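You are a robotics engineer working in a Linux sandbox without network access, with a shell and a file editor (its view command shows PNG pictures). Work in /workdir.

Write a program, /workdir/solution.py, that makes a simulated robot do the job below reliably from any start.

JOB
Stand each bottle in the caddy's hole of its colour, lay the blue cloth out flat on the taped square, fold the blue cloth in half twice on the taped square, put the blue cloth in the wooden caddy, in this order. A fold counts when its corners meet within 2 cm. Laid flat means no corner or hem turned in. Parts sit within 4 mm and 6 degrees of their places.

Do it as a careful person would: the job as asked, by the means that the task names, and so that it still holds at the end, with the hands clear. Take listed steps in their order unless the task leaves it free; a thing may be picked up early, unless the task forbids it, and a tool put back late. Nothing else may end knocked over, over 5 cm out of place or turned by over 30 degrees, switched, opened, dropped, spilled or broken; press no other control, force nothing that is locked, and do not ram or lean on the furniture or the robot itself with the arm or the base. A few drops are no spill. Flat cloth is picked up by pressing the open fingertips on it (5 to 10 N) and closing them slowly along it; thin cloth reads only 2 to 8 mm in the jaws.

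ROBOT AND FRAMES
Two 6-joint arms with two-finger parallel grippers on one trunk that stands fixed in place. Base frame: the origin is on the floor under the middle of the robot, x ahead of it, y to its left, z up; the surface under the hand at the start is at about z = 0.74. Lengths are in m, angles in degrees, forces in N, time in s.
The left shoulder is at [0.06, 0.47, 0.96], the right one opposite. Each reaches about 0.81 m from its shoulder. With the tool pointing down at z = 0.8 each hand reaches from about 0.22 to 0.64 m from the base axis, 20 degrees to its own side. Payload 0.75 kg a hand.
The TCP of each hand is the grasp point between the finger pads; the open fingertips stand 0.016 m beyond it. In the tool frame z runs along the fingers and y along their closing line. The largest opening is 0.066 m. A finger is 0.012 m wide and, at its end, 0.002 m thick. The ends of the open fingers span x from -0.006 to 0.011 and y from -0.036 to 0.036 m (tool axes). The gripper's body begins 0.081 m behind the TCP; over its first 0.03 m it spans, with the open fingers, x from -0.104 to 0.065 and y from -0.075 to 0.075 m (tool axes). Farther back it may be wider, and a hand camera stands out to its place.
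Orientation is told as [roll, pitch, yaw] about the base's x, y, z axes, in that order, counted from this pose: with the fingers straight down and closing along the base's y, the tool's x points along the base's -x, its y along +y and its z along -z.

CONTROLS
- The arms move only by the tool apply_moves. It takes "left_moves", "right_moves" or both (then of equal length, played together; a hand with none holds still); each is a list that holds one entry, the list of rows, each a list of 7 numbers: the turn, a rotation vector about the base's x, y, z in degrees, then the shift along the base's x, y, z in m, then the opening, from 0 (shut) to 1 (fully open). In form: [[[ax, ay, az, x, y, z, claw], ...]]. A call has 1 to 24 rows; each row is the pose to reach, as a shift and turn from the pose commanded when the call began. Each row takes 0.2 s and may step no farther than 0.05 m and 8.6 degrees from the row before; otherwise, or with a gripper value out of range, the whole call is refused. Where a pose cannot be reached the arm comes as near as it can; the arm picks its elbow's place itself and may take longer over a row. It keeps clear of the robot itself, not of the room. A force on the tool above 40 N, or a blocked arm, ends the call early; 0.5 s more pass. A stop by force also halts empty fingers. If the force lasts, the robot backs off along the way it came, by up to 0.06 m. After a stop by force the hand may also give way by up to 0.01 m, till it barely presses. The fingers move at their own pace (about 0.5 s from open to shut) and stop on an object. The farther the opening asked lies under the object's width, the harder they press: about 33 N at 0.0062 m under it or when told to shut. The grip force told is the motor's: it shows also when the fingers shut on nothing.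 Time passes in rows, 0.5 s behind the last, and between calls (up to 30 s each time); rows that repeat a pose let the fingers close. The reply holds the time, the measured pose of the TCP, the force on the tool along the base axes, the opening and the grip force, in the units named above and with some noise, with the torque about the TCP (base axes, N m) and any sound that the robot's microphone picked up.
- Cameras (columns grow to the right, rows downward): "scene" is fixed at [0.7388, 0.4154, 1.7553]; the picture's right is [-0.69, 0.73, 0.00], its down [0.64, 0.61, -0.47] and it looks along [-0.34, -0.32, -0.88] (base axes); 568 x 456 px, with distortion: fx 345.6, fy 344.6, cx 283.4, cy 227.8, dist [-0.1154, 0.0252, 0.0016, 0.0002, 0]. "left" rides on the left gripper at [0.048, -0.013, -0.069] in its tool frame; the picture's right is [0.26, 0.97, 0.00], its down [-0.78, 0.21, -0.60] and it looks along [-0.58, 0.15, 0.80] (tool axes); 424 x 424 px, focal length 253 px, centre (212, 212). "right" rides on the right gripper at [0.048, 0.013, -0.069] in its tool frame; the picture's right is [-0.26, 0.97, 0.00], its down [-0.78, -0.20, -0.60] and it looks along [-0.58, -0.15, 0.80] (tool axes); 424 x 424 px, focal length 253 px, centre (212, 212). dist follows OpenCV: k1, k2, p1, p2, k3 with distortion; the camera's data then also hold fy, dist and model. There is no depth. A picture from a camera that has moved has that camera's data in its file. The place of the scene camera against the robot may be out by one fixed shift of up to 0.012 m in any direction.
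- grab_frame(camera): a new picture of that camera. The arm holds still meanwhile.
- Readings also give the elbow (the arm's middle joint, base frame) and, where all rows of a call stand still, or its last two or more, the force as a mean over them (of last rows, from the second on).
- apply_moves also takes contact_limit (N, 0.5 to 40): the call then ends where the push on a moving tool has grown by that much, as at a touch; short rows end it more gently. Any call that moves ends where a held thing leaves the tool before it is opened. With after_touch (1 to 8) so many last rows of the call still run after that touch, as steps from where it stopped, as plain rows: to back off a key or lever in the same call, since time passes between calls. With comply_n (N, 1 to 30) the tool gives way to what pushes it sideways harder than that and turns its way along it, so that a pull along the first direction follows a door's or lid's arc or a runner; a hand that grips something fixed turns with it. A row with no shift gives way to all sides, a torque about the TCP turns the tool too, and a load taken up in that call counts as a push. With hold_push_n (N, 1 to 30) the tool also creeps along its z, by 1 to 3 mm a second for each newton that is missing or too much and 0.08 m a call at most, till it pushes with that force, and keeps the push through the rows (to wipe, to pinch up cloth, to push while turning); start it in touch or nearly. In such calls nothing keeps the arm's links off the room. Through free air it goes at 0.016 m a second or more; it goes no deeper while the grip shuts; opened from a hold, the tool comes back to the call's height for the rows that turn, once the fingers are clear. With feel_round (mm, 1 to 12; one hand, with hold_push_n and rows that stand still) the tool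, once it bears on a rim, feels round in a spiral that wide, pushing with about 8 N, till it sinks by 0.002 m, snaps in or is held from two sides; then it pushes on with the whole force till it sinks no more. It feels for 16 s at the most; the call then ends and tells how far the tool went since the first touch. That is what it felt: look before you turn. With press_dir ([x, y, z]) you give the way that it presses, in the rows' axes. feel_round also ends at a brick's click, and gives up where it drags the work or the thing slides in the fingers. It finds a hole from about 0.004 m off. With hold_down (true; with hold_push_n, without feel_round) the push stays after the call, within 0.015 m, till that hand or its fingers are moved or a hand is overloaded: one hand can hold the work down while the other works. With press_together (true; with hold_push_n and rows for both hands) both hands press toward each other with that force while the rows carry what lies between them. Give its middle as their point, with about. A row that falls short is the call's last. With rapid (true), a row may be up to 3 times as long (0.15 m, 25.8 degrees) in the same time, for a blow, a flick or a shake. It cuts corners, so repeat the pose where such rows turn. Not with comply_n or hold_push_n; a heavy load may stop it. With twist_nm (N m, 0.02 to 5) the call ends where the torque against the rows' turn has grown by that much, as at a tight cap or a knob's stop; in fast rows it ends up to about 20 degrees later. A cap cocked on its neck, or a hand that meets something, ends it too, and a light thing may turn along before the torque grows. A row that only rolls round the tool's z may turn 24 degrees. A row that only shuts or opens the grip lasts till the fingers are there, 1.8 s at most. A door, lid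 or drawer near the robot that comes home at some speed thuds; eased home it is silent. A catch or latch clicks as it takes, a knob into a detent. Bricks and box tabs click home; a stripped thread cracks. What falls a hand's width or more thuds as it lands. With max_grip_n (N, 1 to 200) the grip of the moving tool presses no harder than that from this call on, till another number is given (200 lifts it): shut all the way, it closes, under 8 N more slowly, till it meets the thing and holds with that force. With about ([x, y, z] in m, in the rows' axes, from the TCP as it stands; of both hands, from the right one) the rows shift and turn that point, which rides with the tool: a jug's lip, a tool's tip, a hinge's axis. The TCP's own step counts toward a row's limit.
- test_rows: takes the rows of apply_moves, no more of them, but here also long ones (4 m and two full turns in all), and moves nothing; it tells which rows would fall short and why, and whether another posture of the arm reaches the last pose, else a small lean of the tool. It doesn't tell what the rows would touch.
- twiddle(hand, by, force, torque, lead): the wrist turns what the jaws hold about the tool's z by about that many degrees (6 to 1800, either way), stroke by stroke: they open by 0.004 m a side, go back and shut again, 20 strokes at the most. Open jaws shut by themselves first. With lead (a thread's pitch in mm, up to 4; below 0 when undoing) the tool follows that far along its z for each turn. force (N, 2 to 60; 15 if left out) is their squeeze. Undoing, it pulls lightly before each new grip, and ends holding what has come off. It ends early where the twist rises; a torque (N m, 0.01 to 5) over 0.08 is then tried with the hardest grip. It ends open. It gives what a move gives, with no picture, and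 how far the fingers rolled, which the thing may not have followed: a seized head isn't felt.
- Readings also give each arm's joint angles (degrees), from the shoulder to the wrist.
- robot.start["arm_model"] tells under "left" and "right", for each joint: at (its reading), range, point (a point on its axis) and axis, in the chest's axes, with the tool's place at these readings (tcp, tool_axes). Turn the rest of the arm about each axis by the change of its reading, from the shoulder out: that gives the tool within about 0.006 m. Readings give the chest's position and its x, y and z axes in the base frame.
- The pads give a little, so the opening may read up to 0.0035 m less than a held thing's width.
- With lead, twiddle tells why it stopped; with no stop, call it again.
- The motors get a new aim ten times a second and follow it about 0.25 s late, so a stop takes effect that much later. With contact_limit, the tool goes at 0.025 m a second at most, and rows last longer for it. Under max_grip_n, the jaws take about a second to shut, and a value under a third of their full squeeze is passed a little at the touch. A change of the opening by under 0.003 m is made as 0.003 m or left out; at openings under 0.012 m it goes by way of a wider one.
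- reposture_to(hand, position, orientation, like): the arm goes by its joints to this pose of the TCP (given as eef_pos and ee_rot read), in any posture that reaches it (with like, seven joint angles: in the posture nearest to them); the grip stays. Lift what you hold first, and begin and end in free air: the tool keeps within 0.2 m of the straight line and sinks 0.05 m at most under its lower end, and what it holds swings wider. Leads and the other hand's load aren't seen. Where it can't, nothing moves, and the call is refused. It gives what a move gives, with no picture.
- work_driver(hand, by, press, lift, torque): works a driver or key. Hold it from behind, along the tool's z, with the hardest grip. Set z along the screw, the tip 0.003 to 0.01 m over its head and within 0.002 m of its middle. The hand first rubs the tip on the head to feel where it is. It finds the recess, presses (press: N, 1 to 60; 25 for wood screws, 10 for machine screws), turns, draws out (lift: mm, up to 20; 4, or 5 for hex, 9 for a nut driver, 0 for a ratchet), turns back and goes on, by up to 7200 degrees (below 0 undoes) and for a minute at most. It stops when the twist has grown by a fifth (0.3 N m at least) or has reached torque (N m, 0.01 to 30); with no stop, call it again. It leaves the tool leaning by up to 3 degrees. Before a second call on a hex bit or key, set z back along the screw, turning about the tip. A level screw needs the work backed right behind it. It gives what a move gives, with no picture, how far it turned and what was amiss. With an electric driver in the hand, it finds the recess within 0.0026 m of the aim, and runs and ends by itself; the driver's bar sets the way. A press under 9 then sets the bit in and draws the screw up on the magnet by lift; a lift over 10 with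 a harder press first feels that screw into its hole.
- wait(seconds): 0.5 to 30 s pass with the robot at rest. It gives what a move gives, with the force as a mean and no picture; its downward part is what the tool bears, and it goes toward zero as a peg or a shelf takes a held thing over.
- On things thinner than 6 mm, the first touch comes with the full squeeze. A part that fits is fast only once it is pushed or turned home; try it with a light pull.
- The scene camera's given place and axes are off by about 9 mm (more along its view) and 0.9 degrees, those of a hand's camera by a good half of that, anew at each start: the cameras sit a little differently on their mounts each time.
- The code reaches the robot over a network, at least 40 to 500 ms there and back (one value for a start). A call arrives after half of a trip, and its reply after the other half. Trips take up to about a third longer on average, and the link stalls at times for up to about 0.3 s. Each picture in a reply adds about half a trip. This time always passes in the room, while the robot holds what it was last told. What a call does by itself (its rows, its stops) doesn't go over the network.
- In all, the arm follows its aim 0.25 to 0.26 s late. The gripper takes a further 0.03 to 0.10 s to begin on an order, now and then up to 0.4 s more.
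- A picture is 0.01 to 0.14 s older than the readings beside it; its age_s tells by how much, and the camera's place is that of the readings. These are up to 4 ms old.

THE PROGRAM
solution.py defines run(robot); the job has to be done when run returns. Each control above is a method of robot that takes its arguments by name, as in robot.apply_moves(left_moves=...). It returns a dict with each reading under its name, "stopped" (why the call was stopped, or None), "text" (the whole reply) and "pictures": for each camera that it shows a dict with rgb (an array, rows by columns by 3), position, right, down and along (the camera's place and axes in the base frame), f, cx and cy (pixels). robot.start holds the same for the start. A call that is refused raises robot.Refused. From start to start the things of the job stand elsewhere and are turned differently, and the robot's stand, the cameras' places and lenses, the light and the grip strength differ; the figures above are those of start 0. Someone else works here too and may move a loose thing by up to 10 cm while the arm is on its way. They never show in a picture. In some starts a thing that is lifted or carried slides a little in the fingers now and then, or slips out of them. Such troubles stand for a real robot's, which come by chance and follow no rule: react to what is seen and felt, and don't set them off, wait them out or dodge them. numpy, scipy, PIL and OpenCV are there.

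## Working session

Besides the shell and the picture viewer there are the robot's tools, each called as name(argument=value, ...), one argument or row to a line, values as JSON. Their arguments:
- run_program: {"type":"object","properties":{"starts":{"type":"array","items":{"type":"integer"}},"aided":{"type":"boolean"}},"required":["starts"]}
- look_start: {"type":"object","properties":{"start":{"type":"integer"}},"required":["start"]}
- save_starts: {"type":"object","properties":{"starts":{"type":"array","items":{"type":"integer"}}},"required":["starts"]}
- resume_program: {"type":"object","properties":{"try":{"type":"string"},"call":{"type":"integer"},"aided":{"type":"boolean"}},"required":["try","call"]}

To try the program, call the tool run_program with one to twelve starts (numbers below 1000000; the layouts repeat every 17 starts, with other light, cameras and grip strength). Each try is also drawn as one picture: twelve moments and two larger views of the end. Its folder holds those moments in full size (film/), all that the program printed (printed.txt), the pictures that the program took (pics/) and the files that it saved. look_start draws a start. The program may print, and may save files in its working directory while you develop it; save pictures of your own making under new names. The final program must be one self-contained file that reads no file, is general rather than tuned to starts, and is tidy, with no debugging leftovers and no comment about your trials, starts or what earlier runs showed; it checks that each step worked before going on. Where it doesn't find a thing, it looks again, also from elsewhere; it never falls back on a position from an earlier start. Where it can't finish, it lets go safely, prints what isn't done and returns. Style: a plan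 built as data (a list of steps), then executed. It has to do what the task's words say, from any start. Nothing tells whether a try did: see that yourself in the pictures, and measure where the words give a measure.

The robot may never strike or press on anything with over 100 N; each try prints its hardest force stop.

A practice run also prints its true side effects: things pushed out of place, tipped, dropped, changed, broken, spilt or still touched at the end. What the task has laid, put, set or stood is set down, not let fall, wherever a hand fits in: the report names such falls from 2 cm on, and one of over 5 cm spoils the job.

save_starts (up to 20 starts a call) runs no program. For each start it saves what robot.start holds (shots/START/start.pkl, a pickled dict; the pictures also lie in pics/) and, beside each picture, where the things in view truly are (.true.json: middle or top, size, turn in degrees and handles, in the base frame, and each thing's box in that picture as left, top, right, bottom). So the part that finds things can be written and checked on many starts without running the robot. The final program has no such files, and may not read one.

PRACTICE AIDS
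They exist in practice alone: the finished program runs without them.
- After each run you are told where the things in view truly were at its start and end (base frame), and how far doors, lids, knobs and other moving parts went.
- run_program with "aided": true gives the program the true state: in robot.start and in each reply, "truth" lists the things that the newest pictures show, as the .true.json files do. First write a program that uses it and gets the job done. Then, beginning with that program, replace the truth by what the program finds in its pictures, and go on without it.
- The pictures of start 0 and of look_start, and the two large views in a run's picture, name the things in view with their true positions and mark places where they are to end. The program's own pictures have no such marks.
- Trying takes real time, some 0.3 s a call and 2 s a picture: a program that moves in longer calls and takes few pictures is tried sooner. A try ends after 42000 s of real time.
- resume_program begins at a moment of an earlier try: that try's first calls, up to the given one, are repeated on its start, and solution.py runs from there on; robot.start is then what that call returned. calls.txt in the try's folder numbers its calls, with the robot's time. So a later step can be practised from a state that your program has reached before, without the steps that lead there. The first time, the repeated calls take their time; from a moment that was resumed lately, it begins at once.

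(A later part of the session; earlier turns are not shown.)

```bash
cd /workdir/dev; cat m1*.py
```

```text
from contextlib import suppress
from functools import cached_property
from itertools import permutations, product
from typing import Callable, NamedTuple

import cv2
import numpy as np
from scipy.ndimage import gaussian_filter1d, minimum_filter1d, uniform_filter1d
from scipy.optimize import brentq, least_squares, linear_sum_assignment
from scipy.spatial.distance import cdist
from scipy.spatial.transform import Rotation

cv2.setNumThreads(1)

HANDS = ("left", "right")
SIDE = {"left": 1, "right": -1}
OTHER = {"left": "right", "right": "left"}
TABLE = 0.74
UP = np.array([0.0, 0.0, 1.0])

# The gripper. Poses in this program are those of the point midway between the fingertips.
JAW = 0.066
TIP = np.array([0.004, 0.0, 0.016])
TIP_CORNERS = np.array([[x, y, 0.0158] for y in (-0.033, 0.033) for x in (0.009, -0.0014)])
POINTING_DOWN = np.diag([-1.0, 1.0, -1.0])

# The joints: dead band by friction and sag (degrees), stiffness (N m a degree).
JOINTS = [0, 1, 3, 4, 5, 6]
FRICTION = np.array([0.15, 0.85, 0.45, 0.13, 0.25, 0.2])
SAG = np.array([0.0, -1.1, 0.0, 0.0, -0.3, 0.0])
STIFFNESS = np.array([4.0, 4.0, 6.0, 3.0, 4.0, 2.0])
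FRICTION_FORCE = 3.0
# How far the wrist may go from the shoulder, and how far the elbow stays bent (degrees).
SPAN, LEAST_BEND = 0.586, 30.0

# The taped square: half the distance between the tapes' middles along x and y, and the tape's width.
SQUARE_HALF = np.array([0.16, 0.18])
TAPE = 0.02


class Trouble(Exception):
    """An attempt at a step has gone wrong."""


class Stopped(Trouble):
    """The robot has ended a move early."""


# ---------------------------------------------------------------- geometry

def unit(v):
    v = np.asarray(v, float)
    return v / (np.linalg.norm(v, axis=-1, keepdims=True) + 1e-12)


def dist(a, b):
    return float(np.linalg.norm(np.asarray(a, float) - b))


def at(xy, height=0.0):
    """The point that high above a place on the table."""
    xy = np.asarray(xy, float)[..., :2]
    return np.concatenate([xy, np.full(xy.shape[:-1] + (1,), TABLE + height)], -1)


def heading(v):
    return float(np.degrees(np.arctan2(v[1], v[0])))


def along(degrees):
    return np.array([np.cos(np.radians(degrees)), np.sin(np.radians(degrees))])


def wrap(degrees, period=360.0):
    return (degrees + period / 2) % period - period / 2


def exp_rot(vector):
    return Rotation.from_rotvec(vector).as_matrix()


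def log_rot(matrix):
    return Rotation.from_matrix(matrix).as_rotvec()


def turn_between(a, b):
    return float(np.degrees(np.linalg.norm(log_rot(a @ b.T))))


def tool(yaw=0.0, lean=0.0, roll=0.0):
    """Fingers down and closing across the heading yaw, their tips swung forward by lean."""
    return Rotation.from_euler("xyz", [roll, -lean, yaw], degrees=True).as_matrix() @ POINTING_DOWN


def swing_and_yaw(R):
    """A hand's axes as a tilt (a rotation vector) of the upright hand with some heading."""
    axis = np.cross(-UP, R[:, 2])
    swing = unit(axis) * np.arctan2(np.linalg.norm(axis), -R[2, 2])
    return swing, heading(exp_rot(-swing) @ R[:, 1]) - 90


def hand_shape(p, R, opening=JAW):
    """Points on the fingers, the camera, the body and the wrist of a hand."""
    fingers = [(x * (0.0085 + 0.15 * h), y * (opening / 2 + thick), h) for h in np.arange(0, 0.09, 0.02)
               for x in (-1, 1) for y in (-1, 1) for thick in (0, 0.003 + 0.5 * h)]
    camera = product((0.03, 0.05, 0.07), (-0.03, 0, 0.03), (0.068,))
    body = product(np.linspace(-0.108, 0.061, 7), np.linspace(-0.075, 0.075, 7), (0.097, 0.127))
    wrist = product((-0.05, 0, 0.05), (-0.05, 0, 0.05), (0.16, 0.19, 0.22, 0.25))
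    return p + (np.array([*fingers, *camera, *body, *wrist]) * [1, 1, -1]) @ R.T


# ---------------------------------------------------------------- cameras

class View:
    """A picture with its camera's place p and axes R."""

    def __init__(self, picture):
        self.rgb = np.ascontiguousarray(picture["rgb"][..., :3])
        self.p = np.array(picture["position"], float)
        axes = np.array([picture["right"], picture["down"], picture["along"]], float)
        self.R = Rotation.from_matrix(axes.T).as_matrix()
        self.focal = np.array([picture["f"], picture.get("fy", picture["f"])], float)
        self.centre = np.array([picture["cx"], picture["cy"]], float) - 0.5
        self.lens = None if picture.get("dist") is None else np.array(picture["dist"], float)
        self.log = np.log(cv2.GaussianBlur(self.rgb.astype(np.float32), (0, 0), 0.7) + 4)
        self.clear = np.ones(self.rgb.shape[:2], np.float32)

    @cached_property
    def grey(self):
        """The colour of the bare table, as a logarithm."""
        pixels = np.stack(np.meshgrid(*[np.arange(2, size, 5.0) for size in self.rgb.shape[1::-1]]), -1).reshape(-1, 2)
        places, shades = self.hit(pixels), read_pixels(self.log, pixels)
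        bare = ((read_pixels(self.clear, pixels) > 0.99) & (np.ptp(shades, axis=1) < 0.4)
                & (places[:, 0] > -SQUARE_HALF[0] - 0.03) & (np.linalg.norm(places - self.p * [1, 1, 0] - TABLE * UP, axis=1) < 0.4))
        return np.median(shades[bare], 0) if bare.sum() > 50 else np.full(3, np.median(shades))

    def project(self, points):
        local = (np.asarray(points, float) - self.p) @ self.R
        xy = local[..., :2] / np.maximum(local[..., 2:], 1e-3)
        if self.lens is not None:
            k1, k2, p1, p2, k3 = self.lens
            x, y = xy[..., 0], xy[..., 1]
            r2 = np.minimum(x * x + y * y, 2.0)
            k = 1 + r2 * (k1 + r2 * (k2 + r2 * k3))
            xy = np.stack([x * k + 2 * p1 * x * y + p2 * (r2 + 2 * x * x),
                           y * k + p1 * (r2 + 2 * y * y) + 2 * p2 * x * y], -1)
        return xy * self.focal + self.centre

    def rays(self, pixels):
        xy = (np.asarray(pixels, float) - self.centre) / self.focal
        if self.lens is not None:
            xy = cv2.undistortPoints(xy.reshape(-1, 1, 2), np.eye(3), self.lens).reshape(xy.shape)
        return np.concatenate([xy, np.ones_like(xy[..., :1])], -1) @ self.R.T

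    def hit(self, pixels, height=0.0):
        """Where the pixels' rays meet the level that high above the table."""
        rays = self.rays(pixels)
        return self.p + rays * ((TABLE + height - self.p[2]) / np.minimum(rays[..., 2:], -1e-3))

    def sample(self, image, points):
        """The image's values at points in space; zero outside it."""
        return read_pixels(image, self.project(points))


def read_pixels(image, pixels):
    flat = np.clip(pixels, -9, 9999).astype(np.float32).reshape(-1, 2)
    grid = np.resize(flat, (-(-len(flat) // 1024), 1024, 2))
    values = cv2.remap(image, grid, None, cv2.INTER_LINEAR).reshape((-1,) + image.shape[2:])
    return values[:len(flat)].reshape(pixels.shape[:-1] + image.shape[2:])


def edge_offsets(profiles, offsets):
    """Where each profile rises most steeply, and how steeply."""
    slope = np.maximum(gaussian_filter1d(profiles, 1.5, axis=-1, order=1, mode="nearest"), 0)
    peak = slope.max(-1, keepdims=True)
    near = np.abs(np.arange(slope.shape[-1]) - slope.argmax(-1)[..., None]) <= 6
    weight = np.maximum(slope - 0.5 * peak, 0) * near + 1e-9
    return (weight * offsets).sum(-1) / weight.sum(-1), peak[..., 0]


def fit_line(points):
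    """The line (nx, ny, c) with nx x + ny y + c = 0 through most of the points."""
    points = np.asarray(points, np.float32)
    dx, dy, x, y = cv2.fitLine(points, cv2.DIST_L1, 0, 1e-5, 1e-4).ravel().astype(float)
    return np.array([-dy, dx, dy * x - dx * y])


def crossing(a, b):
    point = np.cross(a, b)
    return point[:2] / (point[2] if abs(point[2]) > 1e-9 else 1e-9)


def find_fingertips(view, side, expected):
    """The four corners of the open fingertips in a hand camera's picture, or None."""
    grey = view.log.mean(2)
    corners = []
    for finger, edge_headings in enumerate(((174, 118), (29, 78))):
        first, second = expected[2 * finger:2 * finger + 2]
        before, after = (along(h) * [side, 1] * 40 for h in edge_headings)
        outline = np.array([first + before, first, second, second + after])
        ways = unit(np.diff(outline, axis=0))
        outward = ways[:, ::-1] * [1, -1] * side * (1 - 2 * finger)
        shares = np.linspace(0.2, 0.8, 12)[:, None]
        spots = outline[:-1, None] + np.diff(outline, axis=0)[:, None] * shares
        shifts = np.stack(np.meshgrid(*[np.arange(-40, 41, 1.5)] * 2), -1).reshape(-1, 1, 1, 2)
        contrast = (read_pixels(grey, spots + shifts + 3 * outward[:, None])
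                    - read_pixels(grey, spots + shifts - 3 * outward[:, None]))
        score = np.clip(contrast, -0.6, 0.6).mean((1, 2))
        if score.max() < 0.25:
            return None
        spots = spots + shifts[score.argmax()]
        offsets = np.arange(-5, 5.1, 0.4)
        across = read_pixels(np.exp(grey), spots[:, :, None] + offsets[:, None] * outward[:, None, None])
        edges = spots + edge_offsets(across, offsets)[0][..., None] * outward[:, None]
        lines = [fit_line(edge) for edge in edges]
        corners += [crossing(lines[0], lines[1]), crossing(lines[1], lines[2])]
    return np.array(corners)


def tape_likeness(view):
    """Per pixel: how yellow, how bright, whether seen."""
    warm = (view.log[..., 0] + view.log[..., 1]) / 2
    return np.dstack([warm - view.log[..., 2], warm, view.clear])


def band_score(middle, one_side, other_side):
    """Above 0.4 where a band is brighter and yellower than the like ground on both its sides."""
    rise = np.minimum(middle - one_side, middle - other_side)
    unlike = np.abs(one_side - other_side)
    score = np.minimum(rise[..., 0] / 0.15, rise[..., 1] / 0.2) - unlike[..., 1] - 2 * unlike[..., 0]
    return np.where(np.minimum(one_side[..., 2], other_side[..., 2]) > 0.99, score, -1.0)


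def square_sides(step):
    """For each side of the square: the axis across it, its sign, and points along its middle."""
    for axis in (0, 1):
        for sign in (-1, 1):
            run = np.arange(0.025 - SQUARE_HALF[1 - axis], SQUARE_HALF[1 - axis] - 0.024, step)
            points = np.zeros((len(run), 2))
            points[:, axis], points[:, 1 - axis] = sign * SQUARE_HALF[axis], run
            yield axis, sign, points


def search_square(view):
    """The centre and heading of the taped square wherever it shows best in a view, or None."""
    cell = 0.004
    xs, ys = np.arange(0.0, 1.0, cell), np.arange(-0.6, 0.6, cell)
    plan = cv2.blur(view.sample(tape_likeness(view), at(np.stack(np.meshgrid(xs, ys, indexing="ij"), -1))), (2, 2))
    bands = [band_score(plan, np.roll(plan, 5, a), np.roll(plan, -5, a)) > 0.4 for a in (0, 1)]
    bands = [cv2.GaussianBlur(b.astype(np.float32), (0, 0), 2) for b in bands]
    best = (0.35, None)
    for yaw in np.arange(-24, 25, 2.0):
        votes = 0
        for axis, _, points in square_sides(0.02):
            shifts = np.round(points @ [along(yaw), along(yaw + 90)] / cell).astype(int)
            votes = votes + np.sqrt(np.mean([np.roll(bands[axis], -s, (0, 1)) for s in shifts], 0)) / 4
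        i, j = np.unravel_index(votes.argmax(), votes.shape)
        if votes[i, j] > best[0]:
            best = (votes[i, j], (np.array([xs[i], ys[j]]), yaw))
    return best[1]


def tape_edges(view, features, reach):
    """Rows (u, v, axis, coordinate): pixels on the tape's edges and where they belong."""
    offsets = np.arange(-reach - TAPE, reach + TAPE, 0.001)
    width, flank = 20, 16
    rows = []
    for axis, sign, points in square_sides(0.008):
        across = np.eye(2)[axis]
        strips = view.sample(features, at(points[:, None] + offsets[:, None] * across))
        ground = uniform_filter1d(strips, 6, axis=1)
        score = band_score(uniform_filter1d(strips, 12, axis=1), np.roll(ground, flank, 1), np.roll(ground, -flank, 1))
        score[:, :width] = score[:, -width:] = -1
        for i in np.flatnonzero(score.max(1) > 0.4):
            for edge in (-1, 1):
                span = score[i].argmax() + edge * np.arange(flank, 2, -1)
                offset = edge_offsets(strips[i, span, :2].sum(1), offsets[span])[0]
                pixel = view.project(at(points[i] + offset * across))
                rows.append([*pixel, axis, sign * SQUARE_HALF[axis] + edge * TAPE / 2])
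    return np.array(rows).reshape(-1, 4)


def register(view, shift_doubt, turn_doubt):
    """Corrects the view's camera pose by the tape; gives the fit's information matrix, or None."""
    p, R = view.p, view.R
    features = tape_likeness(view)
    doubt = np.repeat([shift_doubt, turn_doubt], 3)
    change = np.zeros(6)
    stages = ((0.05, 0.008), (0.025, 0.003), (0.008, 0.001))

    def misfit(x, rows, scale):
        view.p, view.R = p + x[:3], exp_rot(x[3:]) @ R
        errors = view.hit(rows[:, :2])[np.arange(len(rows)), rows[:, 2].astype(int)] - rows[:, 3]
        return np.r_[errors, x / doubt * scale]

    for reach, scale in stages[0 if turn_doubt > 0.03 else 1:]:
        rows = tape_edges(view, features, reach)
        if len(rows) < 30:
            view.p, view.R = p, R
            return None
        fit = least_squares(misfit, change, loss="cauchy", f_scale=scale, args=(rows, scale))
        change = fit.x
        good = np.abs(misfit(change, rows, scale)[:-6]) < 0.002
    if good.mean() < 0.8:
        view.p, view.R = p, R
        return None
    slopes = fit.jac[:-6][good] / 0.0015
    return slopes.T @ slopes


# ---------------------------------------------------------------- arms

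class Calibration:
    """What the pictures tell of the robot's stand and of each arm's errors.

    Positions in this program are told from the middle of the taped square, x away from the robot.
    """

    # Joint offsets (6), a shift of the whole arm (3), shift (3) and turn (3) of the camera on its mount.
    ARM_DOUBT = np.r_[np.radians([1.2, 0.6, 0.8, 3.0, 2.5, 2.5]), 0.005, 0.005, 0.003, [0.004] * 3, [0.006] * 3]

    def __init__(self):
        doubt = np.r_[self.ARM_DOUBT, self.ARM_DOUBT, 0.04, 0.04, 0.07]
        self.errors, self.evidence, self.information = np.zeros(33), np.zeros(33), np.diag(doubt ** -2.0)
        self.rough_stand = np.zeros(3)

    def stand(self):
        """The place and axes of the robot's base."""
        x, y, yaw = self.rough_stand + self.errors[30:]
        return np.array([x, y, 0.0]), exp_rot(yaw * UP)

    def state(self):
        return self.errors, self.evidence, self.information

    def take(self, misfit, weight):
        """Takes in a measurement whose misfit depends on the errors."""
        evidence, information = self.evidence, self.information
        for _ in range(3):
            errors, base = self.errors, misfit()
            slopes = []
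            for step in np.eye(33) * 1e-5:
                self.errors = errors + step
                slopes.append((misfit() - base) / 1e-5)
            slopes = np.array(slopes)
            self.information = information + slopes @ weight @ slopes.T
            self.evidence = evidence + slopes @ weight @ (errors @ slopes - base)
< truncated lines 347-420 >
...adings (near q) that bring the fingertips to that pose, and by how much they miss it."""
        facing, offsets = self.facing(p), np.degrees(self.errors[:6])
        usual = np.array([-self.side * facing, 30, 75, 0, 70, self.side * wrap(swing_and_yaw(R)[1] - facing)])
        origin, axes = self.calibration.stand()
        goal = (p - R @ TIP - origin) @ axes - self.errors[6:9], axes.T @ R
        best = self.inverse(*goal, usual if q is None else q + offsets)
        if q is not None and best[1] > 0.003:
            best = min(best, self.inverse(*goal, usual), key=lambda found: found[1])
        return best[0] - offsets, best[1]

    def overreach(self, p, R):
        return dist(p + R @ self.wrist, self.shoulder) - SPAN

    def eased(self, p, R):
        """The axes R, tilted outward just as far as the arm's length needs."""
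        across = np.r_[along(self.facing(p) - 90), 0]

        def excess(angle):
            return self.overreach(p, exp_rot(across * angle) @ R)

        if excess(0.0) <= 0:
            return R
        return exp_rot(across * (brentq(excess, 0.0, 1.0, xtol=1e-4) if excess(1.0) < 0 else 1.0)) @ R

    def facing(self, p):
        return heading(np.asarray(p)[:2] - self.shoulder[:2])

    def yaw_of(self, p, R):
        """The hand's heading, counted so that it never passes the wrist's end."""
        return self.facing(p) + wrap(swing_and_yaw(R)[1] - self.facing(p))

    def reaches(self, p, R):
        """Whether the pose is reached clear of the joints' ends and of the stretched postures."""
        if self.overreach(p, R) > -0.004:
            return False
        q, miss = self.solve(p, R)
        margin = np.array([5, 4, 4, 5, 4, 10])
        return miss < 0.001 and q[4] > 12 and (q > self.limits[0] + margin).all() and (q < self.limits[1] - margin).all()

    def read(self, reply):
        turn = Rotation.from_euler("xyz", reply[self.name + "_ee_rot"], degrees=True).as_matrix()
        rounded = np.array(reply[self.name + "_joint angles"])[JOINTS]
        q, miss = self.inverse(np.array(reply[self.name + "_eef_pos"]), turn @ POINTING_DOWN, rounded)
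        self.q = q if np.abs(q - rounded).max() < 1.0 else rounded
        self.opening = reply[self.name + "_opening"]
        self.force = np.array(reply[self.name + "_force"])

    def resume(self):
        """Takes the present posture as the one that was asked for."""
        self.wanted, self.drag, self.push = self.q.copy(), np.zeros(6), np.zeros(3)
        self.told = self.forward(self.q + SAG)[:2]
        self.aim = self.pose()

    def order(self, p, R, push):
        """The TCP pose to command for a fingertip pose, allowing for sag, friction and a push."""
        q = self.solve(p, self.eased(p, R), self.wanted)[0]
        self.drag = np.clip(self.drag + (q - self.wanted) / 0.08, -1, 1)
        self.wanted, self.aim, self.push = q, (p, R), push
        give = self.forward(q)[2][:3].T @ push / STIFFNESS
        return self.forward(np.clip(q + SAG + FRICTION * self.drag + give, *(self.limits + [[0.5], [-0.5]])))[:2]

    def learn_offset(self):
        """In free air, what the arm is off by shows where its command truly lies."""
        found = self.wanted + 0.9 * (self.q - self.wanted)
        (p, R), (p_wanted, R_wanted) = self.forward(found)[:2], self.forward(self.wanted)[:2]
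        self.told, self.wanted = (self.told[0] + p - p_wanted, R @ R_wanted.T @ self.told[1]), found

    def camera(self, q):
        p, R = self.true_tcp(q)
        return p + R @ (self.mount[0] + self.errors[9:12]), R @ exp_rot(self.errors[12:]) @ self.mount[1]

    def posture_of(self, view):
        R = view.R @ self.mount[1].T
        return self.inverse(view.p - R @ self.mount[0], R, self.q)[0]

    def tips_in_picture(self, view, points=TIP_CORNERS):
        local = (points * [1, self.side, 1] - self.mount[0] - self.errors[9:12]) @ exp_rot(self.errors[12:]) @ self.mount[1]
        return local[:, :2] / local[:, 2:] * view.focal + view.centre


def between(a, b, shares, turn=None):
    """Waypoints (p, R, claw, push) on the straight way from a to b; the hand turns the short way or by turn."""
    (swing, yaw), (last_swing, last_yaw) = swing_and_yaw(a[1]), swing_and_yaw(b[1])
    turn = wrap(last_yaw - yaw) if turn is None else turn
    return [(a[0] + (b[0] - a[0]) * s, exp_rot(swing + (last_swing - swing) * s) @ tool(yaw + turn * s),
             a[2] + (b[2] - a[2]) * s, a[3] + (b[3] - a[3]) * s) for s in shares]


def to(p=None, R=None, claw=None, press=0.0):
    """A goal for one hand; what is left out stays as it is. press: its push on the table, in N."""
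    return None if p is None else np.asarray(p, float), R, claw, -press * UP


def leg(step=0.042, rows=1, **goals):
    """A straight stretch for the named hands, in at least that many rows of at most that step."""
    return goals, step, rows


def resting(hand):
    return to([-0.12, SIDE[hand] * 0.42, TABLE + 0.32], tool(-SIDE[hand] * 45), 1.0)


class Rig:
    """The robot with both its arms and its cameras."""

    def __init__(self, robot):
        self.robot = robot
        self.calibration = Calibration()
        self.arms = {hand: Arm(hand, robot.start, self.calibration) for hand in HANDS}
        self.square_found, self.moves = False, 0

    def route(self, legs):
        hands = [hand for hand in HANDS if any(hand in goals for goals, _, _ in legs)]
        now = {h: (*self.arms[h].aim, self.arms[h].claw, self.arms[h].push) for h in hands}
        paths = {h: [] for h in hands}
        for goals, step, rows in legs:
            ends = {h: tuple(old if new is None else new for old, new in zip(now[h], goals.get(h, now[h])))
                    for h in hands}
            turns = {h: self.arms[h].yaw_of(*ends[h][:2]) - self.arms[h].yaw_of(*now[h][:2]) for h in hands}
            for h in hands:
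                angle = max(abs(turns[h]), turn_between(ends[h][1], now[h][1]))
                rows = max(rows, dist(ends[h][0], now[h][0]) / step, angle / 7.4)
            rows = int(np.ceil(rows))
            for h in hands:
                paths[h] += between(now[h], ends[h], np.arange(1, rows + 1) / rows, turns[h])
            now = ends
        return paths

    def commands(self, paths):
        """Rows {hand: (p, R, claw, 0)} of commanded poses, none farther apart than a row may step."""
        rows = [{h: (*self.arms[h].told, self.arms[h].claw, 0) for h in paths}]
        for waypoints in zip(*paths.values()):
            last = rows[-1]
            row = {h: (*self.arms[h].order(p, R, push), claw, 0) for h, (p, R, claw, push) in zip(paths, waypoints)}
            parts = max(max(dist(row[h][0], last[h][0]) / 0.0495, turn_between(row[h][1], last[h][1]) / 8.55) for h in row)
            parts = max(1, int(np.ceil(parts)))
            pieces = {h: between(last[h], row[h], np.arange(1, parts + 1) / parts) for h in row}
            rows += [{h: pieces[h][k] for h in row} for k in range(parts)]
        return rows[1:]

    def move(self, *legs, free=True, **options):
        """Plays the legs. free: the hands end in free air."""
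        paths = self.route(legs)
        rows = self.commands(paths)
        self.moves += 1
        for first in range(0, len(rows), 24):
            part = rows[first:first + 24]
            moves = {}
            for hand in paths:
                p0, R0 = self.arms[hand].told
                moves[hand + "_moves"] = [[[*np.degrees(log_rot(R @ R0.T)).tolist(), *(p - p0).tolist(),
                                            float(np.clip(claw, 0, 1))] for p, R, claw, _ in (row[hand] for row in part)]]
            reply = self.robot.apply_moves(**moves, **options)
            for arm in self.arms.values():
                arm.read(reply)
            for hand in paths:
                p, R, self.arms[hand].claw, _ = part[-1][hand]
                self.arms[hand].told = (p, R)
            if reply["stopped"]:
                for hand in paths:
                    self.arms[hand].resume()
                raise Stopped(reply["stopped"])
        for hand in paths:
            if free and not self.arms[hand].push.any():
                self.arms[hand].learn_offset()

    def come_anew(self, **goals):
        """Comes down on the goals from a little above, so that the joints' friction acts as it did before."""
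        goals = {h: (self.arms[h].aim[0] if goal[0] is None else goal[0], *goal[1:]) for h, goal in goals.items()}
        self.move(leg(rows=2, **{h: (goal[0] + 0.009 * UP, *goal[1:]) for h, goal in goals.items()}), leg(rows=2, **goals))

    def settle(self, hands, tolerance=0.002, upright=0.003):
        """Works off what the hands still miss their aim by."""
        for _ in range(3):
            misses = {h: self.arms[h].pose()[0] - self.arms[h].aim[0] for h in hands}
            say("      settle", {h: np.round(m * 1000, 1).tolist() for h, m in misses.items()})  #dev
            off = [h for h, miss in misses.items() if np.hypot(*miss[:2]) > tolerance or abs(miss[2]) > upright]
            if not off:
                return
            self.come_anew(**{h: to() for h in off})

    def press(self, hands, force):
        """Presses the fingertips down from just over the table; gives for each hand the push to ask for."""
        asked = dict.fromkeys(hands, force)
        for _ in range(4):
            self.move(leg(rows=2, **{h: to(press=asked[h]) for h in hands}), leg(**{h: to(press=asked[h]) for h in hands}))
            lacking = {h: force + FRICTION_FORCE - self.arms[h].force[2] for h in hands}
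            say("press", asked, {h: (self.arms[h].force.tolist(), round(self.arms[h].pose()[0][2] - TABLE, 4)) for h in hands})  #dev
            if all(-5 < lack < 2 for lack in lacking.values()):
                break
            asked = {h: float(np.clip(asked[h] + 0.8 * lacking[h], 1, 2.5 * force)) for h in hands}
        return asked

    def rest(self):
        """Lifts both hands and takes them aside."""
        if self.square_found:
            self.move(leg(**{h: to(at(arm.aim[0], max(0.2, arm.aim[0][2] - TABLE))) for h, arm in self.arms.items()}),
                      leg(**{hand: resting(hand) for hand in HANDS}))

    def is_resting(self):
        return all(dist(arm.pose()[0], resting(hand)[0]) < 0.05 for hand, arm in self.arms.items())

    def look(self, camera):
        """A new picture, its camera's pose corrected as well as is known."""
        view = View(self.robot.grab_frame(camera=camera)["pictures"][camera])
        if camera == "scene":
            origin, axes = self.calibration.stand()
            view.p, view.R = origin + axes @ view.p, axes @ view.R
            if self.square_found:
                register(view, 0.03, 0.04)
            return view
        arm = self.arms[camera]
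        q = arm.posture_of(view)
        if not arm.mount_known and arm.opening > JAW - 0.001:
            self.calibrate_mount(arm, view)
        view.clear = self.clear_of_fingers(arm, view)
        view.p, view.R = arm.camera(q)
        if self.square_found:
            arm.calibrations += self.calibrate_arm(arm, view, q)
        view.tool = arm.pose(q)
        return view

    def find_square(self, camera):
        """Looks for the taped square, from whose middle all positions are told from then on."""
        found = search_square(self.look(camera))
        if found:
            centre, yaw = found
            self.calibration.rough_stand = np.array([-centre @ along(yaw), -centre @ along(yaw + 90), -np.radians(yaw)])
            self.square_found = True
            for arm in self.arms.values():
                arm.aim = arm.pose(arm.wanted)
        return self.square_found

    def get_bearings(self):
        """Finds the taped square and calibrates both arms on it."""
        for hand in HANDS:
            self.look(hand)
        if not self.square_found and not any(self.find_square(camera) for camera in ("scene", *HANDS)):
            self.move(leg(**{hand: to([0.3, SIDE[hand] * 0.25, TABLE + 0.35], tool(-SIDE[hand] * 70), 1.0) for hand in HANDS}))
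            raise Trouble("the taped square is not to be seen")
        for place, height, yaw, lean in (((-0.08, 0.21), 0.35, -90, 10), ((0.0, 0.2), 0.24, -90, 0), ((-0.12, 0.16), 0.25, -20, 0)):
            self.move(leg(**{h: to(at(np.array(place) * [1, SIDE[h]], height), tool(SIDE[h] * yaw, lean), 1.0) for h in HANDS}),
                      leg(left=to(), right=to()))
            for hand in HANDS:
                self.look(hand)
        say("calibrated", [(a.calibrations, a.mount_known) for a in self.arms.values()], self.calibration.stand()[0])  #dev
        self.move(leg(left=resting("left")))

    def has_bearings(self):
        return all(arm.calibrations > 0 for arm in self.arms.values())

    def calibrate_mount(self, arm, view):
        """The open fingertips in the picture tell how the camera sits on the hand."""
        tips = find_fingertips(view, arm.side, arm.tips_in_picture(view))
        if tips is None:
            return
        fit, before = self.calibration, self.calibration.state()
        fit.take(lambda: (arm.tips_in_picture(view) - tips).ravel(), np.eye(8))
        arm.mount_known = np.abs(arm.tips_in_picture(view) - tips).max() < 2.5
        if not arm.mount_known:
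            fit.errors, fit.evidence, fit.information = before

    def calibrate_arm(self, arm, view, q):
        """The tape in the picture tells where the hand truly is; gives whether it showed well enough."""
        doubt = np.diag(np.linalg.inv(self.calibration.information))[arm.share]
        information = register(view, *((0.02, 0.08) if doubt[3:5].sum() > np.radians(1.5) ** 2 else (0.004, 0.012)))
        if information is None:
            return False
        scatter = np.diag(np.repeat([0.0007, 0.002], 3) ** 2)

        def misfit():
            p, R = arm.camera(q)
            return np.r_[p - view.p, log_rot(R @ view.R.T)]

        self.calibration.take(misfit, information @ np.linalg.inv(np.eye(6) + scatter @ information))
        trust = np.linalg.inv(scatter)
        change = np.linalg.solve(information + trust, trust @ misfit())
        view.p, view.R = view.p + change[:3], exp_rot(change[3:]) @ view.R
        return True

    @staticmethod
    def clear_of_fingers(arm, view):
        """One where the hand's own fingers do not hide the view."""
        clear = np.ones(view.rgb.shape[:2], np.float32)
        for sign in (-1, 1):
            inner = arm.opening / 2 - 0.001
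            section = [(0.011, 0.003, 0.017), (-0.003, 0.003, 0.017), (0.021, 0.022, -0.024), (-0.016, 0.02, -0.06)]
            points = np.array([[x, sign * (inner + y), z] for x, thick, z in section for y in (0, thick)]
                              + [[0.024, sign * (inner + 0.05), -0.03], [-0.016, sign * (inner + 0.05), -0.06]])
            hull = cv2.convexHull(np.round(arm.tips_in_picture(view, points)).astype(np.int32))
            cv2.fillConvexPoly(clear, hull, 0)
        return clear
```

```bash
cd /workdir/dev; sed -n 345,422p m1_core.py; cat m3*.py
```

```text
            self.information = information + slopes @ weight @ slopes.T
            self.evidence = evidence + slopes @ weight @ (errors @ slopes - base)
            self.errors = np.linalg.solve(self.information, self.evidence)


class Arm:
    """One arm: its kinematics and what it was last told."""

    def __init__(self, name, start, calibration):
        self.name, self.side, self.calibration = name, SIDE[name], calibration
        self.share = slice(0, 15) if name == "left" else slice(15, 30)
        model = start["arm_model"][name]
        origin, axes = np.array(start["chest position"]), np.array(start["chest axes"])
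        self.zero = np.array(model["at"])[JOINTS]
        self.limits = np.array(model["range"], float)[JOINTS].T
        self.limits[0, 2] = LEAST_BEND
        self.pivots = origin + np.array(model["point"])[JOINTS] @ axes
        self.axes = unit(np.array(model["axis"])[JOINTS] @ axes)
        self.home = (origin + np.array(model["tcp"]) @ axes,
                     Rotation.from_matrix((np.array(model["tool_axes"]) @ axes).T).as_matrix())
        self.wrist = -TIP - UP * ((self.home[0] - self.pivots[4]) @ self.home[1][:, 2])
        self.mount_known, self.calibrations = False, 0
        self.q = self.zero.copy()
        self.read(start)
        view = View(start["pictures"][name])
        p, R = self.forward(self.q)[:2]
        self.mount = ((view.p - p) @ R, R.T @ view.R)
        self.claw = min(1.0, self.opening / JAW)
        self.resume()

    @property
    def errors(self):
        return self.calibration.errors[self.share]

    @property
    def shoulder(self):
        origin, axes = self.calibration.stand()
        return origin + axes @ (self.pivots[1] + self.errors[6:9])

    def forward(self, q):
        """The TCP's place, axes and Jacobian as the motors tell them."""
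        turns = exp_rot(self.axes * np.radians(q - self.zero)[:, None])
        R, shift, pivots, axes = np.eye(3), np.zeros(3), [], []
        for turn, pivot, axis in zip(turns, self.pivots, self.axes):
            pivots.append(R @ pivot + shift)
            axes.append(R @ axis)
            R = R @ turn
            shift = pivots[-1] - R @ pivot
        p = R @ self.home[0] + shift
        return p, R @ self.home[1], np.vstack([np.cross(axes, p - np.array(pivots)).T, np.array(axes).T])

    def inverse(self, p, R, q):
        """Joint angles near q for that TCP pose, and by how much they miss it."""
        weight = np.array([1, 1, 1, 0.2, 0.2, 0.2])
        for _ in range(40):
            p_now, R_now, jacobian = self.forward(q)
            miss = np.r_[p - p_now, log_rot(R @ R_now.T)] * weight
            if np.linalg.norm(miss) < 1e-4:
                break
            jacobian = jacobian * weight[:, None]
            step = np.degrees(np.linalg.solve(jacobian.T @ jacobian + 2e-5 * np.eye(6), jacobian.T @ miss))
            q = np.clip(q + step * min(1.0, 15 / np.abs(step).max()), *self.limits)
        return q, float(np.linalg.norm(miss))

    def true_tcp(self, q):
        p, R = self.forward(q + np.degrees(self.errors[:6]))[:2]
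        origin, axes = self.calibration.stand()
        return origin + axes @ (p + self.errors[6:9]), axes @ R

    def pose(self, q=None):
        """Where the fingertips truly are."""
        p, R = self.true_tcp(self.q if q is None else q)
        return p + R @ TIP, R

    def solve(self, p, R, q=None):
        """The motor readings (near q) that bring the fingertips to that pose, and by how much they miss it."""
        facing, offsets = self.facing(p), np.degrees(self.errors[:6])
        usual = np.array([-self.side * facing, 30, 75, 0, 70, self.side * wrap(swing_and_yaw(R)[1] - facing)])
# ---------------------------------------------------------------- seeing the cloth

CLOTH = np.array([0.256, 0.274])
HEAP_AREA, STRIDE = 0.006, 0.002


def blueness(view):
    """Per pixel: about 1 on the blue cloth, 0 or less on the table and the other things."""
    red, green, blue = np.moveaxis(view.log - view.grey, -1, 0)
    return np.minimum(blue - red, 2.6 * (blue - green))


def side_of(points):
    """The line through a stretch of outline, its direction from first to last, and how much it wavers."""
    line = fit_line(points)
    way = np.array([line[1], -line[0]])
    return line, way * np.sign(way @ (points[-1] - points[0]) + 1e-12), float(np.std(points @ line[:2]))


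class Vertex:
    """A pointed place of an outline, with the ways along its two sides."""

    def __init__(self, points, index):
        self.index = index
        sides = [side_of(points[(index + sign * np.arange(3, 18)) % len(points)]) for sign in (-1, 1)]
        self.ways = np.array([side[1] for side in sides])
        self.angle = (heading(self.ways[0]) - heading(self.ways[1])) % 360
        self.outward = -along(heading(self.ways[1]) + self.angle / 2)
        self.apex = crossing(sides[0][0], sides[1][0])
        self.blunt = float(np.linalg.norm(points - self.apex, axis=1).min())
        self.waver = sides[0][2] + sides[1][2]
        self.place = self.apex if self.blunt < 0.005 else points[index]

    @property
    def unlike_corner(self):
        """Below about 2 for a corner of the cloth that lies free."""
        return abs(self.angle - 88) / 15 + max(0.0, self.blunt - 0.0015) / 0.0015 + self.waver / 0.0012


class Outline:
    """The cloth's outline on the table, anticlockwise, as far as all the views agree on it."""

    def __init__(self, views, centre=(0.0, 0.0), reach=0.32, height=0.002):
        cell = reach / 250
        run = np.arange(-250, 251) * cell
        places = at(np.asarray(centre)[:2] + np.stack(np.meshgrid(run, run), -1), height)
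        blue = np.full(places.shape[:2], np.inf)
        for view in views:
            shade, clear = np.moveaxis(view.sample(np.dstack([blueness(view), view.clear]), places), -1, 0)
            blue = np.where(clear > 0.99, np.minimum(blue, shade), blue)
        unseen = np.isinf(blue)
        unseen[[0, -1]] = unseen[:, [0, -1]] = True
        mask = cv2.morphologyEx((~unseen & (blue > 0.27)).astype(np.uint8), cv2.MORPH_CLOSE, np.ones((3, 3), np.uint8))
        contours = cv2.findContours(mask, cv2.RETR_EXTERNAL, cv2.CHAIN_APPROX_NONE)[0]
        contour = max(contours, key=cv2.contourArea, default=None)
        self.area = 0.0 if contour is None else cv2.contourArea(contour) * cell ** 2
        self.found, self.vertices = self.area > 0.0008, []
        if not self.found:
            return
        moments = cv2.moments(contour)
        self.centre = places[0, 0, :2] + cell * np.array([moments["m10"], moments["m01"]]) / moments["m00"]
        ring = gaussian_filter1d(contour[::-1, 0].astype(float), 0.0012 / cell, axis=0, mode="wrap")
        lengths = np.r_[0, np.cumsum(np.linalg.norm(np.diff(ring, axis=0), axis=1))] * cell
        ring = np.stack([np.interp(np.arange(0, lengths[-1], STRIDE), lengths, column) for column in ring.T], -1)
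        self.points = places[0, 0, :2] + cell * ring
        self.true_edge = read_pixels(cv2.dilate(unseen.astype(np.float32), np.ones((5, 5), np.uint8)), ring) < 0.01
        back, on = np.roll(self.points, 10, 0) - self.points, np.roll(self.points, -10, 0) - self.points
        angles = np.degrees(np.arctan2(back[:, 1], back[:, 0]) - np.arctan2(on[:, 1], on[:, 0])) % 360
        pointed = (angles < 145) & (angles == minimum_filter1d(angles, 19, mode="wrap"))
        pointed &= minimum_filter1d(self.true_edge, 21, mode="wrap")
        self.vertices = [Vertex(self.points, index) for index in np.flatnonzero(pointed)]

    def depth(self, place):
        """How far a place lies inside the outline; below zero outside it."""
        return cv2.pointPolygonTest(self.points.astype(np.float32) * 1000, tuple(1000 * float(x) for x in place[:2]), True) / 1000

    def hems(self):
        """(doubt, corner, corner) for the pairs of vertices that may be the two ends of one hem, anticlockwise."""
        found = []
        for first, second in permutations(self.vertices, 2):
            chord, length = second.place - first.place, dist(second.place, first.place)
            aims = abs(wrap(heading(first.ways[1]) - heading(chord))) + abs(wrap(heading(second.ways[0]) - heading(-chord)))
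            stretch = np.roll(self.points, -first.index, 0)[:(second.index - first.index) % len(self.points) + 1]
            bulge = np.abs((stretch - first.place) @ along(heading(chord) - 90)).max()
            misfit = max(0.0, CLOTH[0] - length) / 0.02 + max(0.0, length - CLOTH[1]) / 0.005
            flaws = sorted(min(vertex.unlike_corner, 5.0) for vertex in (first, second))
            doubt = aims / 18 + min(bulge, 0.04) / 0.025 + misfit + flaws[0] / 1.5 + flaws[1] / 4
            if doubt < 7.5:
                found.append((doubt, first, second))
        return found

    @cached_property
    def box(self):
        """The near right, far right, far left and near left corner of the smallest rectangle around the outline."""
        corners = cv2.boxPoints(cv2.minAreaRect(self.points.astype(np.float32) * 1000)).astype(float) / 1000
        return np.array(sorted(corners, key=lambda corner: (heading(corner - corners.mean(0)) + 180) % 360))

    @property
    def sides(self):
        """The box's length away from the robot, and across."""
        return np.linalg.norm(self.box[[1, 3]] - self.box[0], axis=1)

    @property
    def skew(self):
        return heading(self.box[1] - self.box[0])

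    @property
    def gaps(self):
        """How far the box's corners lie off the cloth."""
        return np.array([-self.depth(corner) for corner in self.box])

    def corners(self):
        """The vertices at the box's four corners."""
        if len(self.vertices) < 4:
            raise Trouble("the cloth shows no four corners")
        return [min(self.vertices, key=lambda vertex: dist(vertex.place, corner)) for corner in self.box]

    def is_spread(self, slack):
        """Whether the outline is as long and as wide as the whole cloth, and fills its box."""
        return (np.sort(self.sides) > CLOTH - slack).all() and self.area > (0.965 - 4 * slack) * self.sides.prod()

    def is_on_square(self):
        return (np.abs(self.points).max(0) < SQUARE_HALF + 0.005).all() and abs(self.skew) < 12
```

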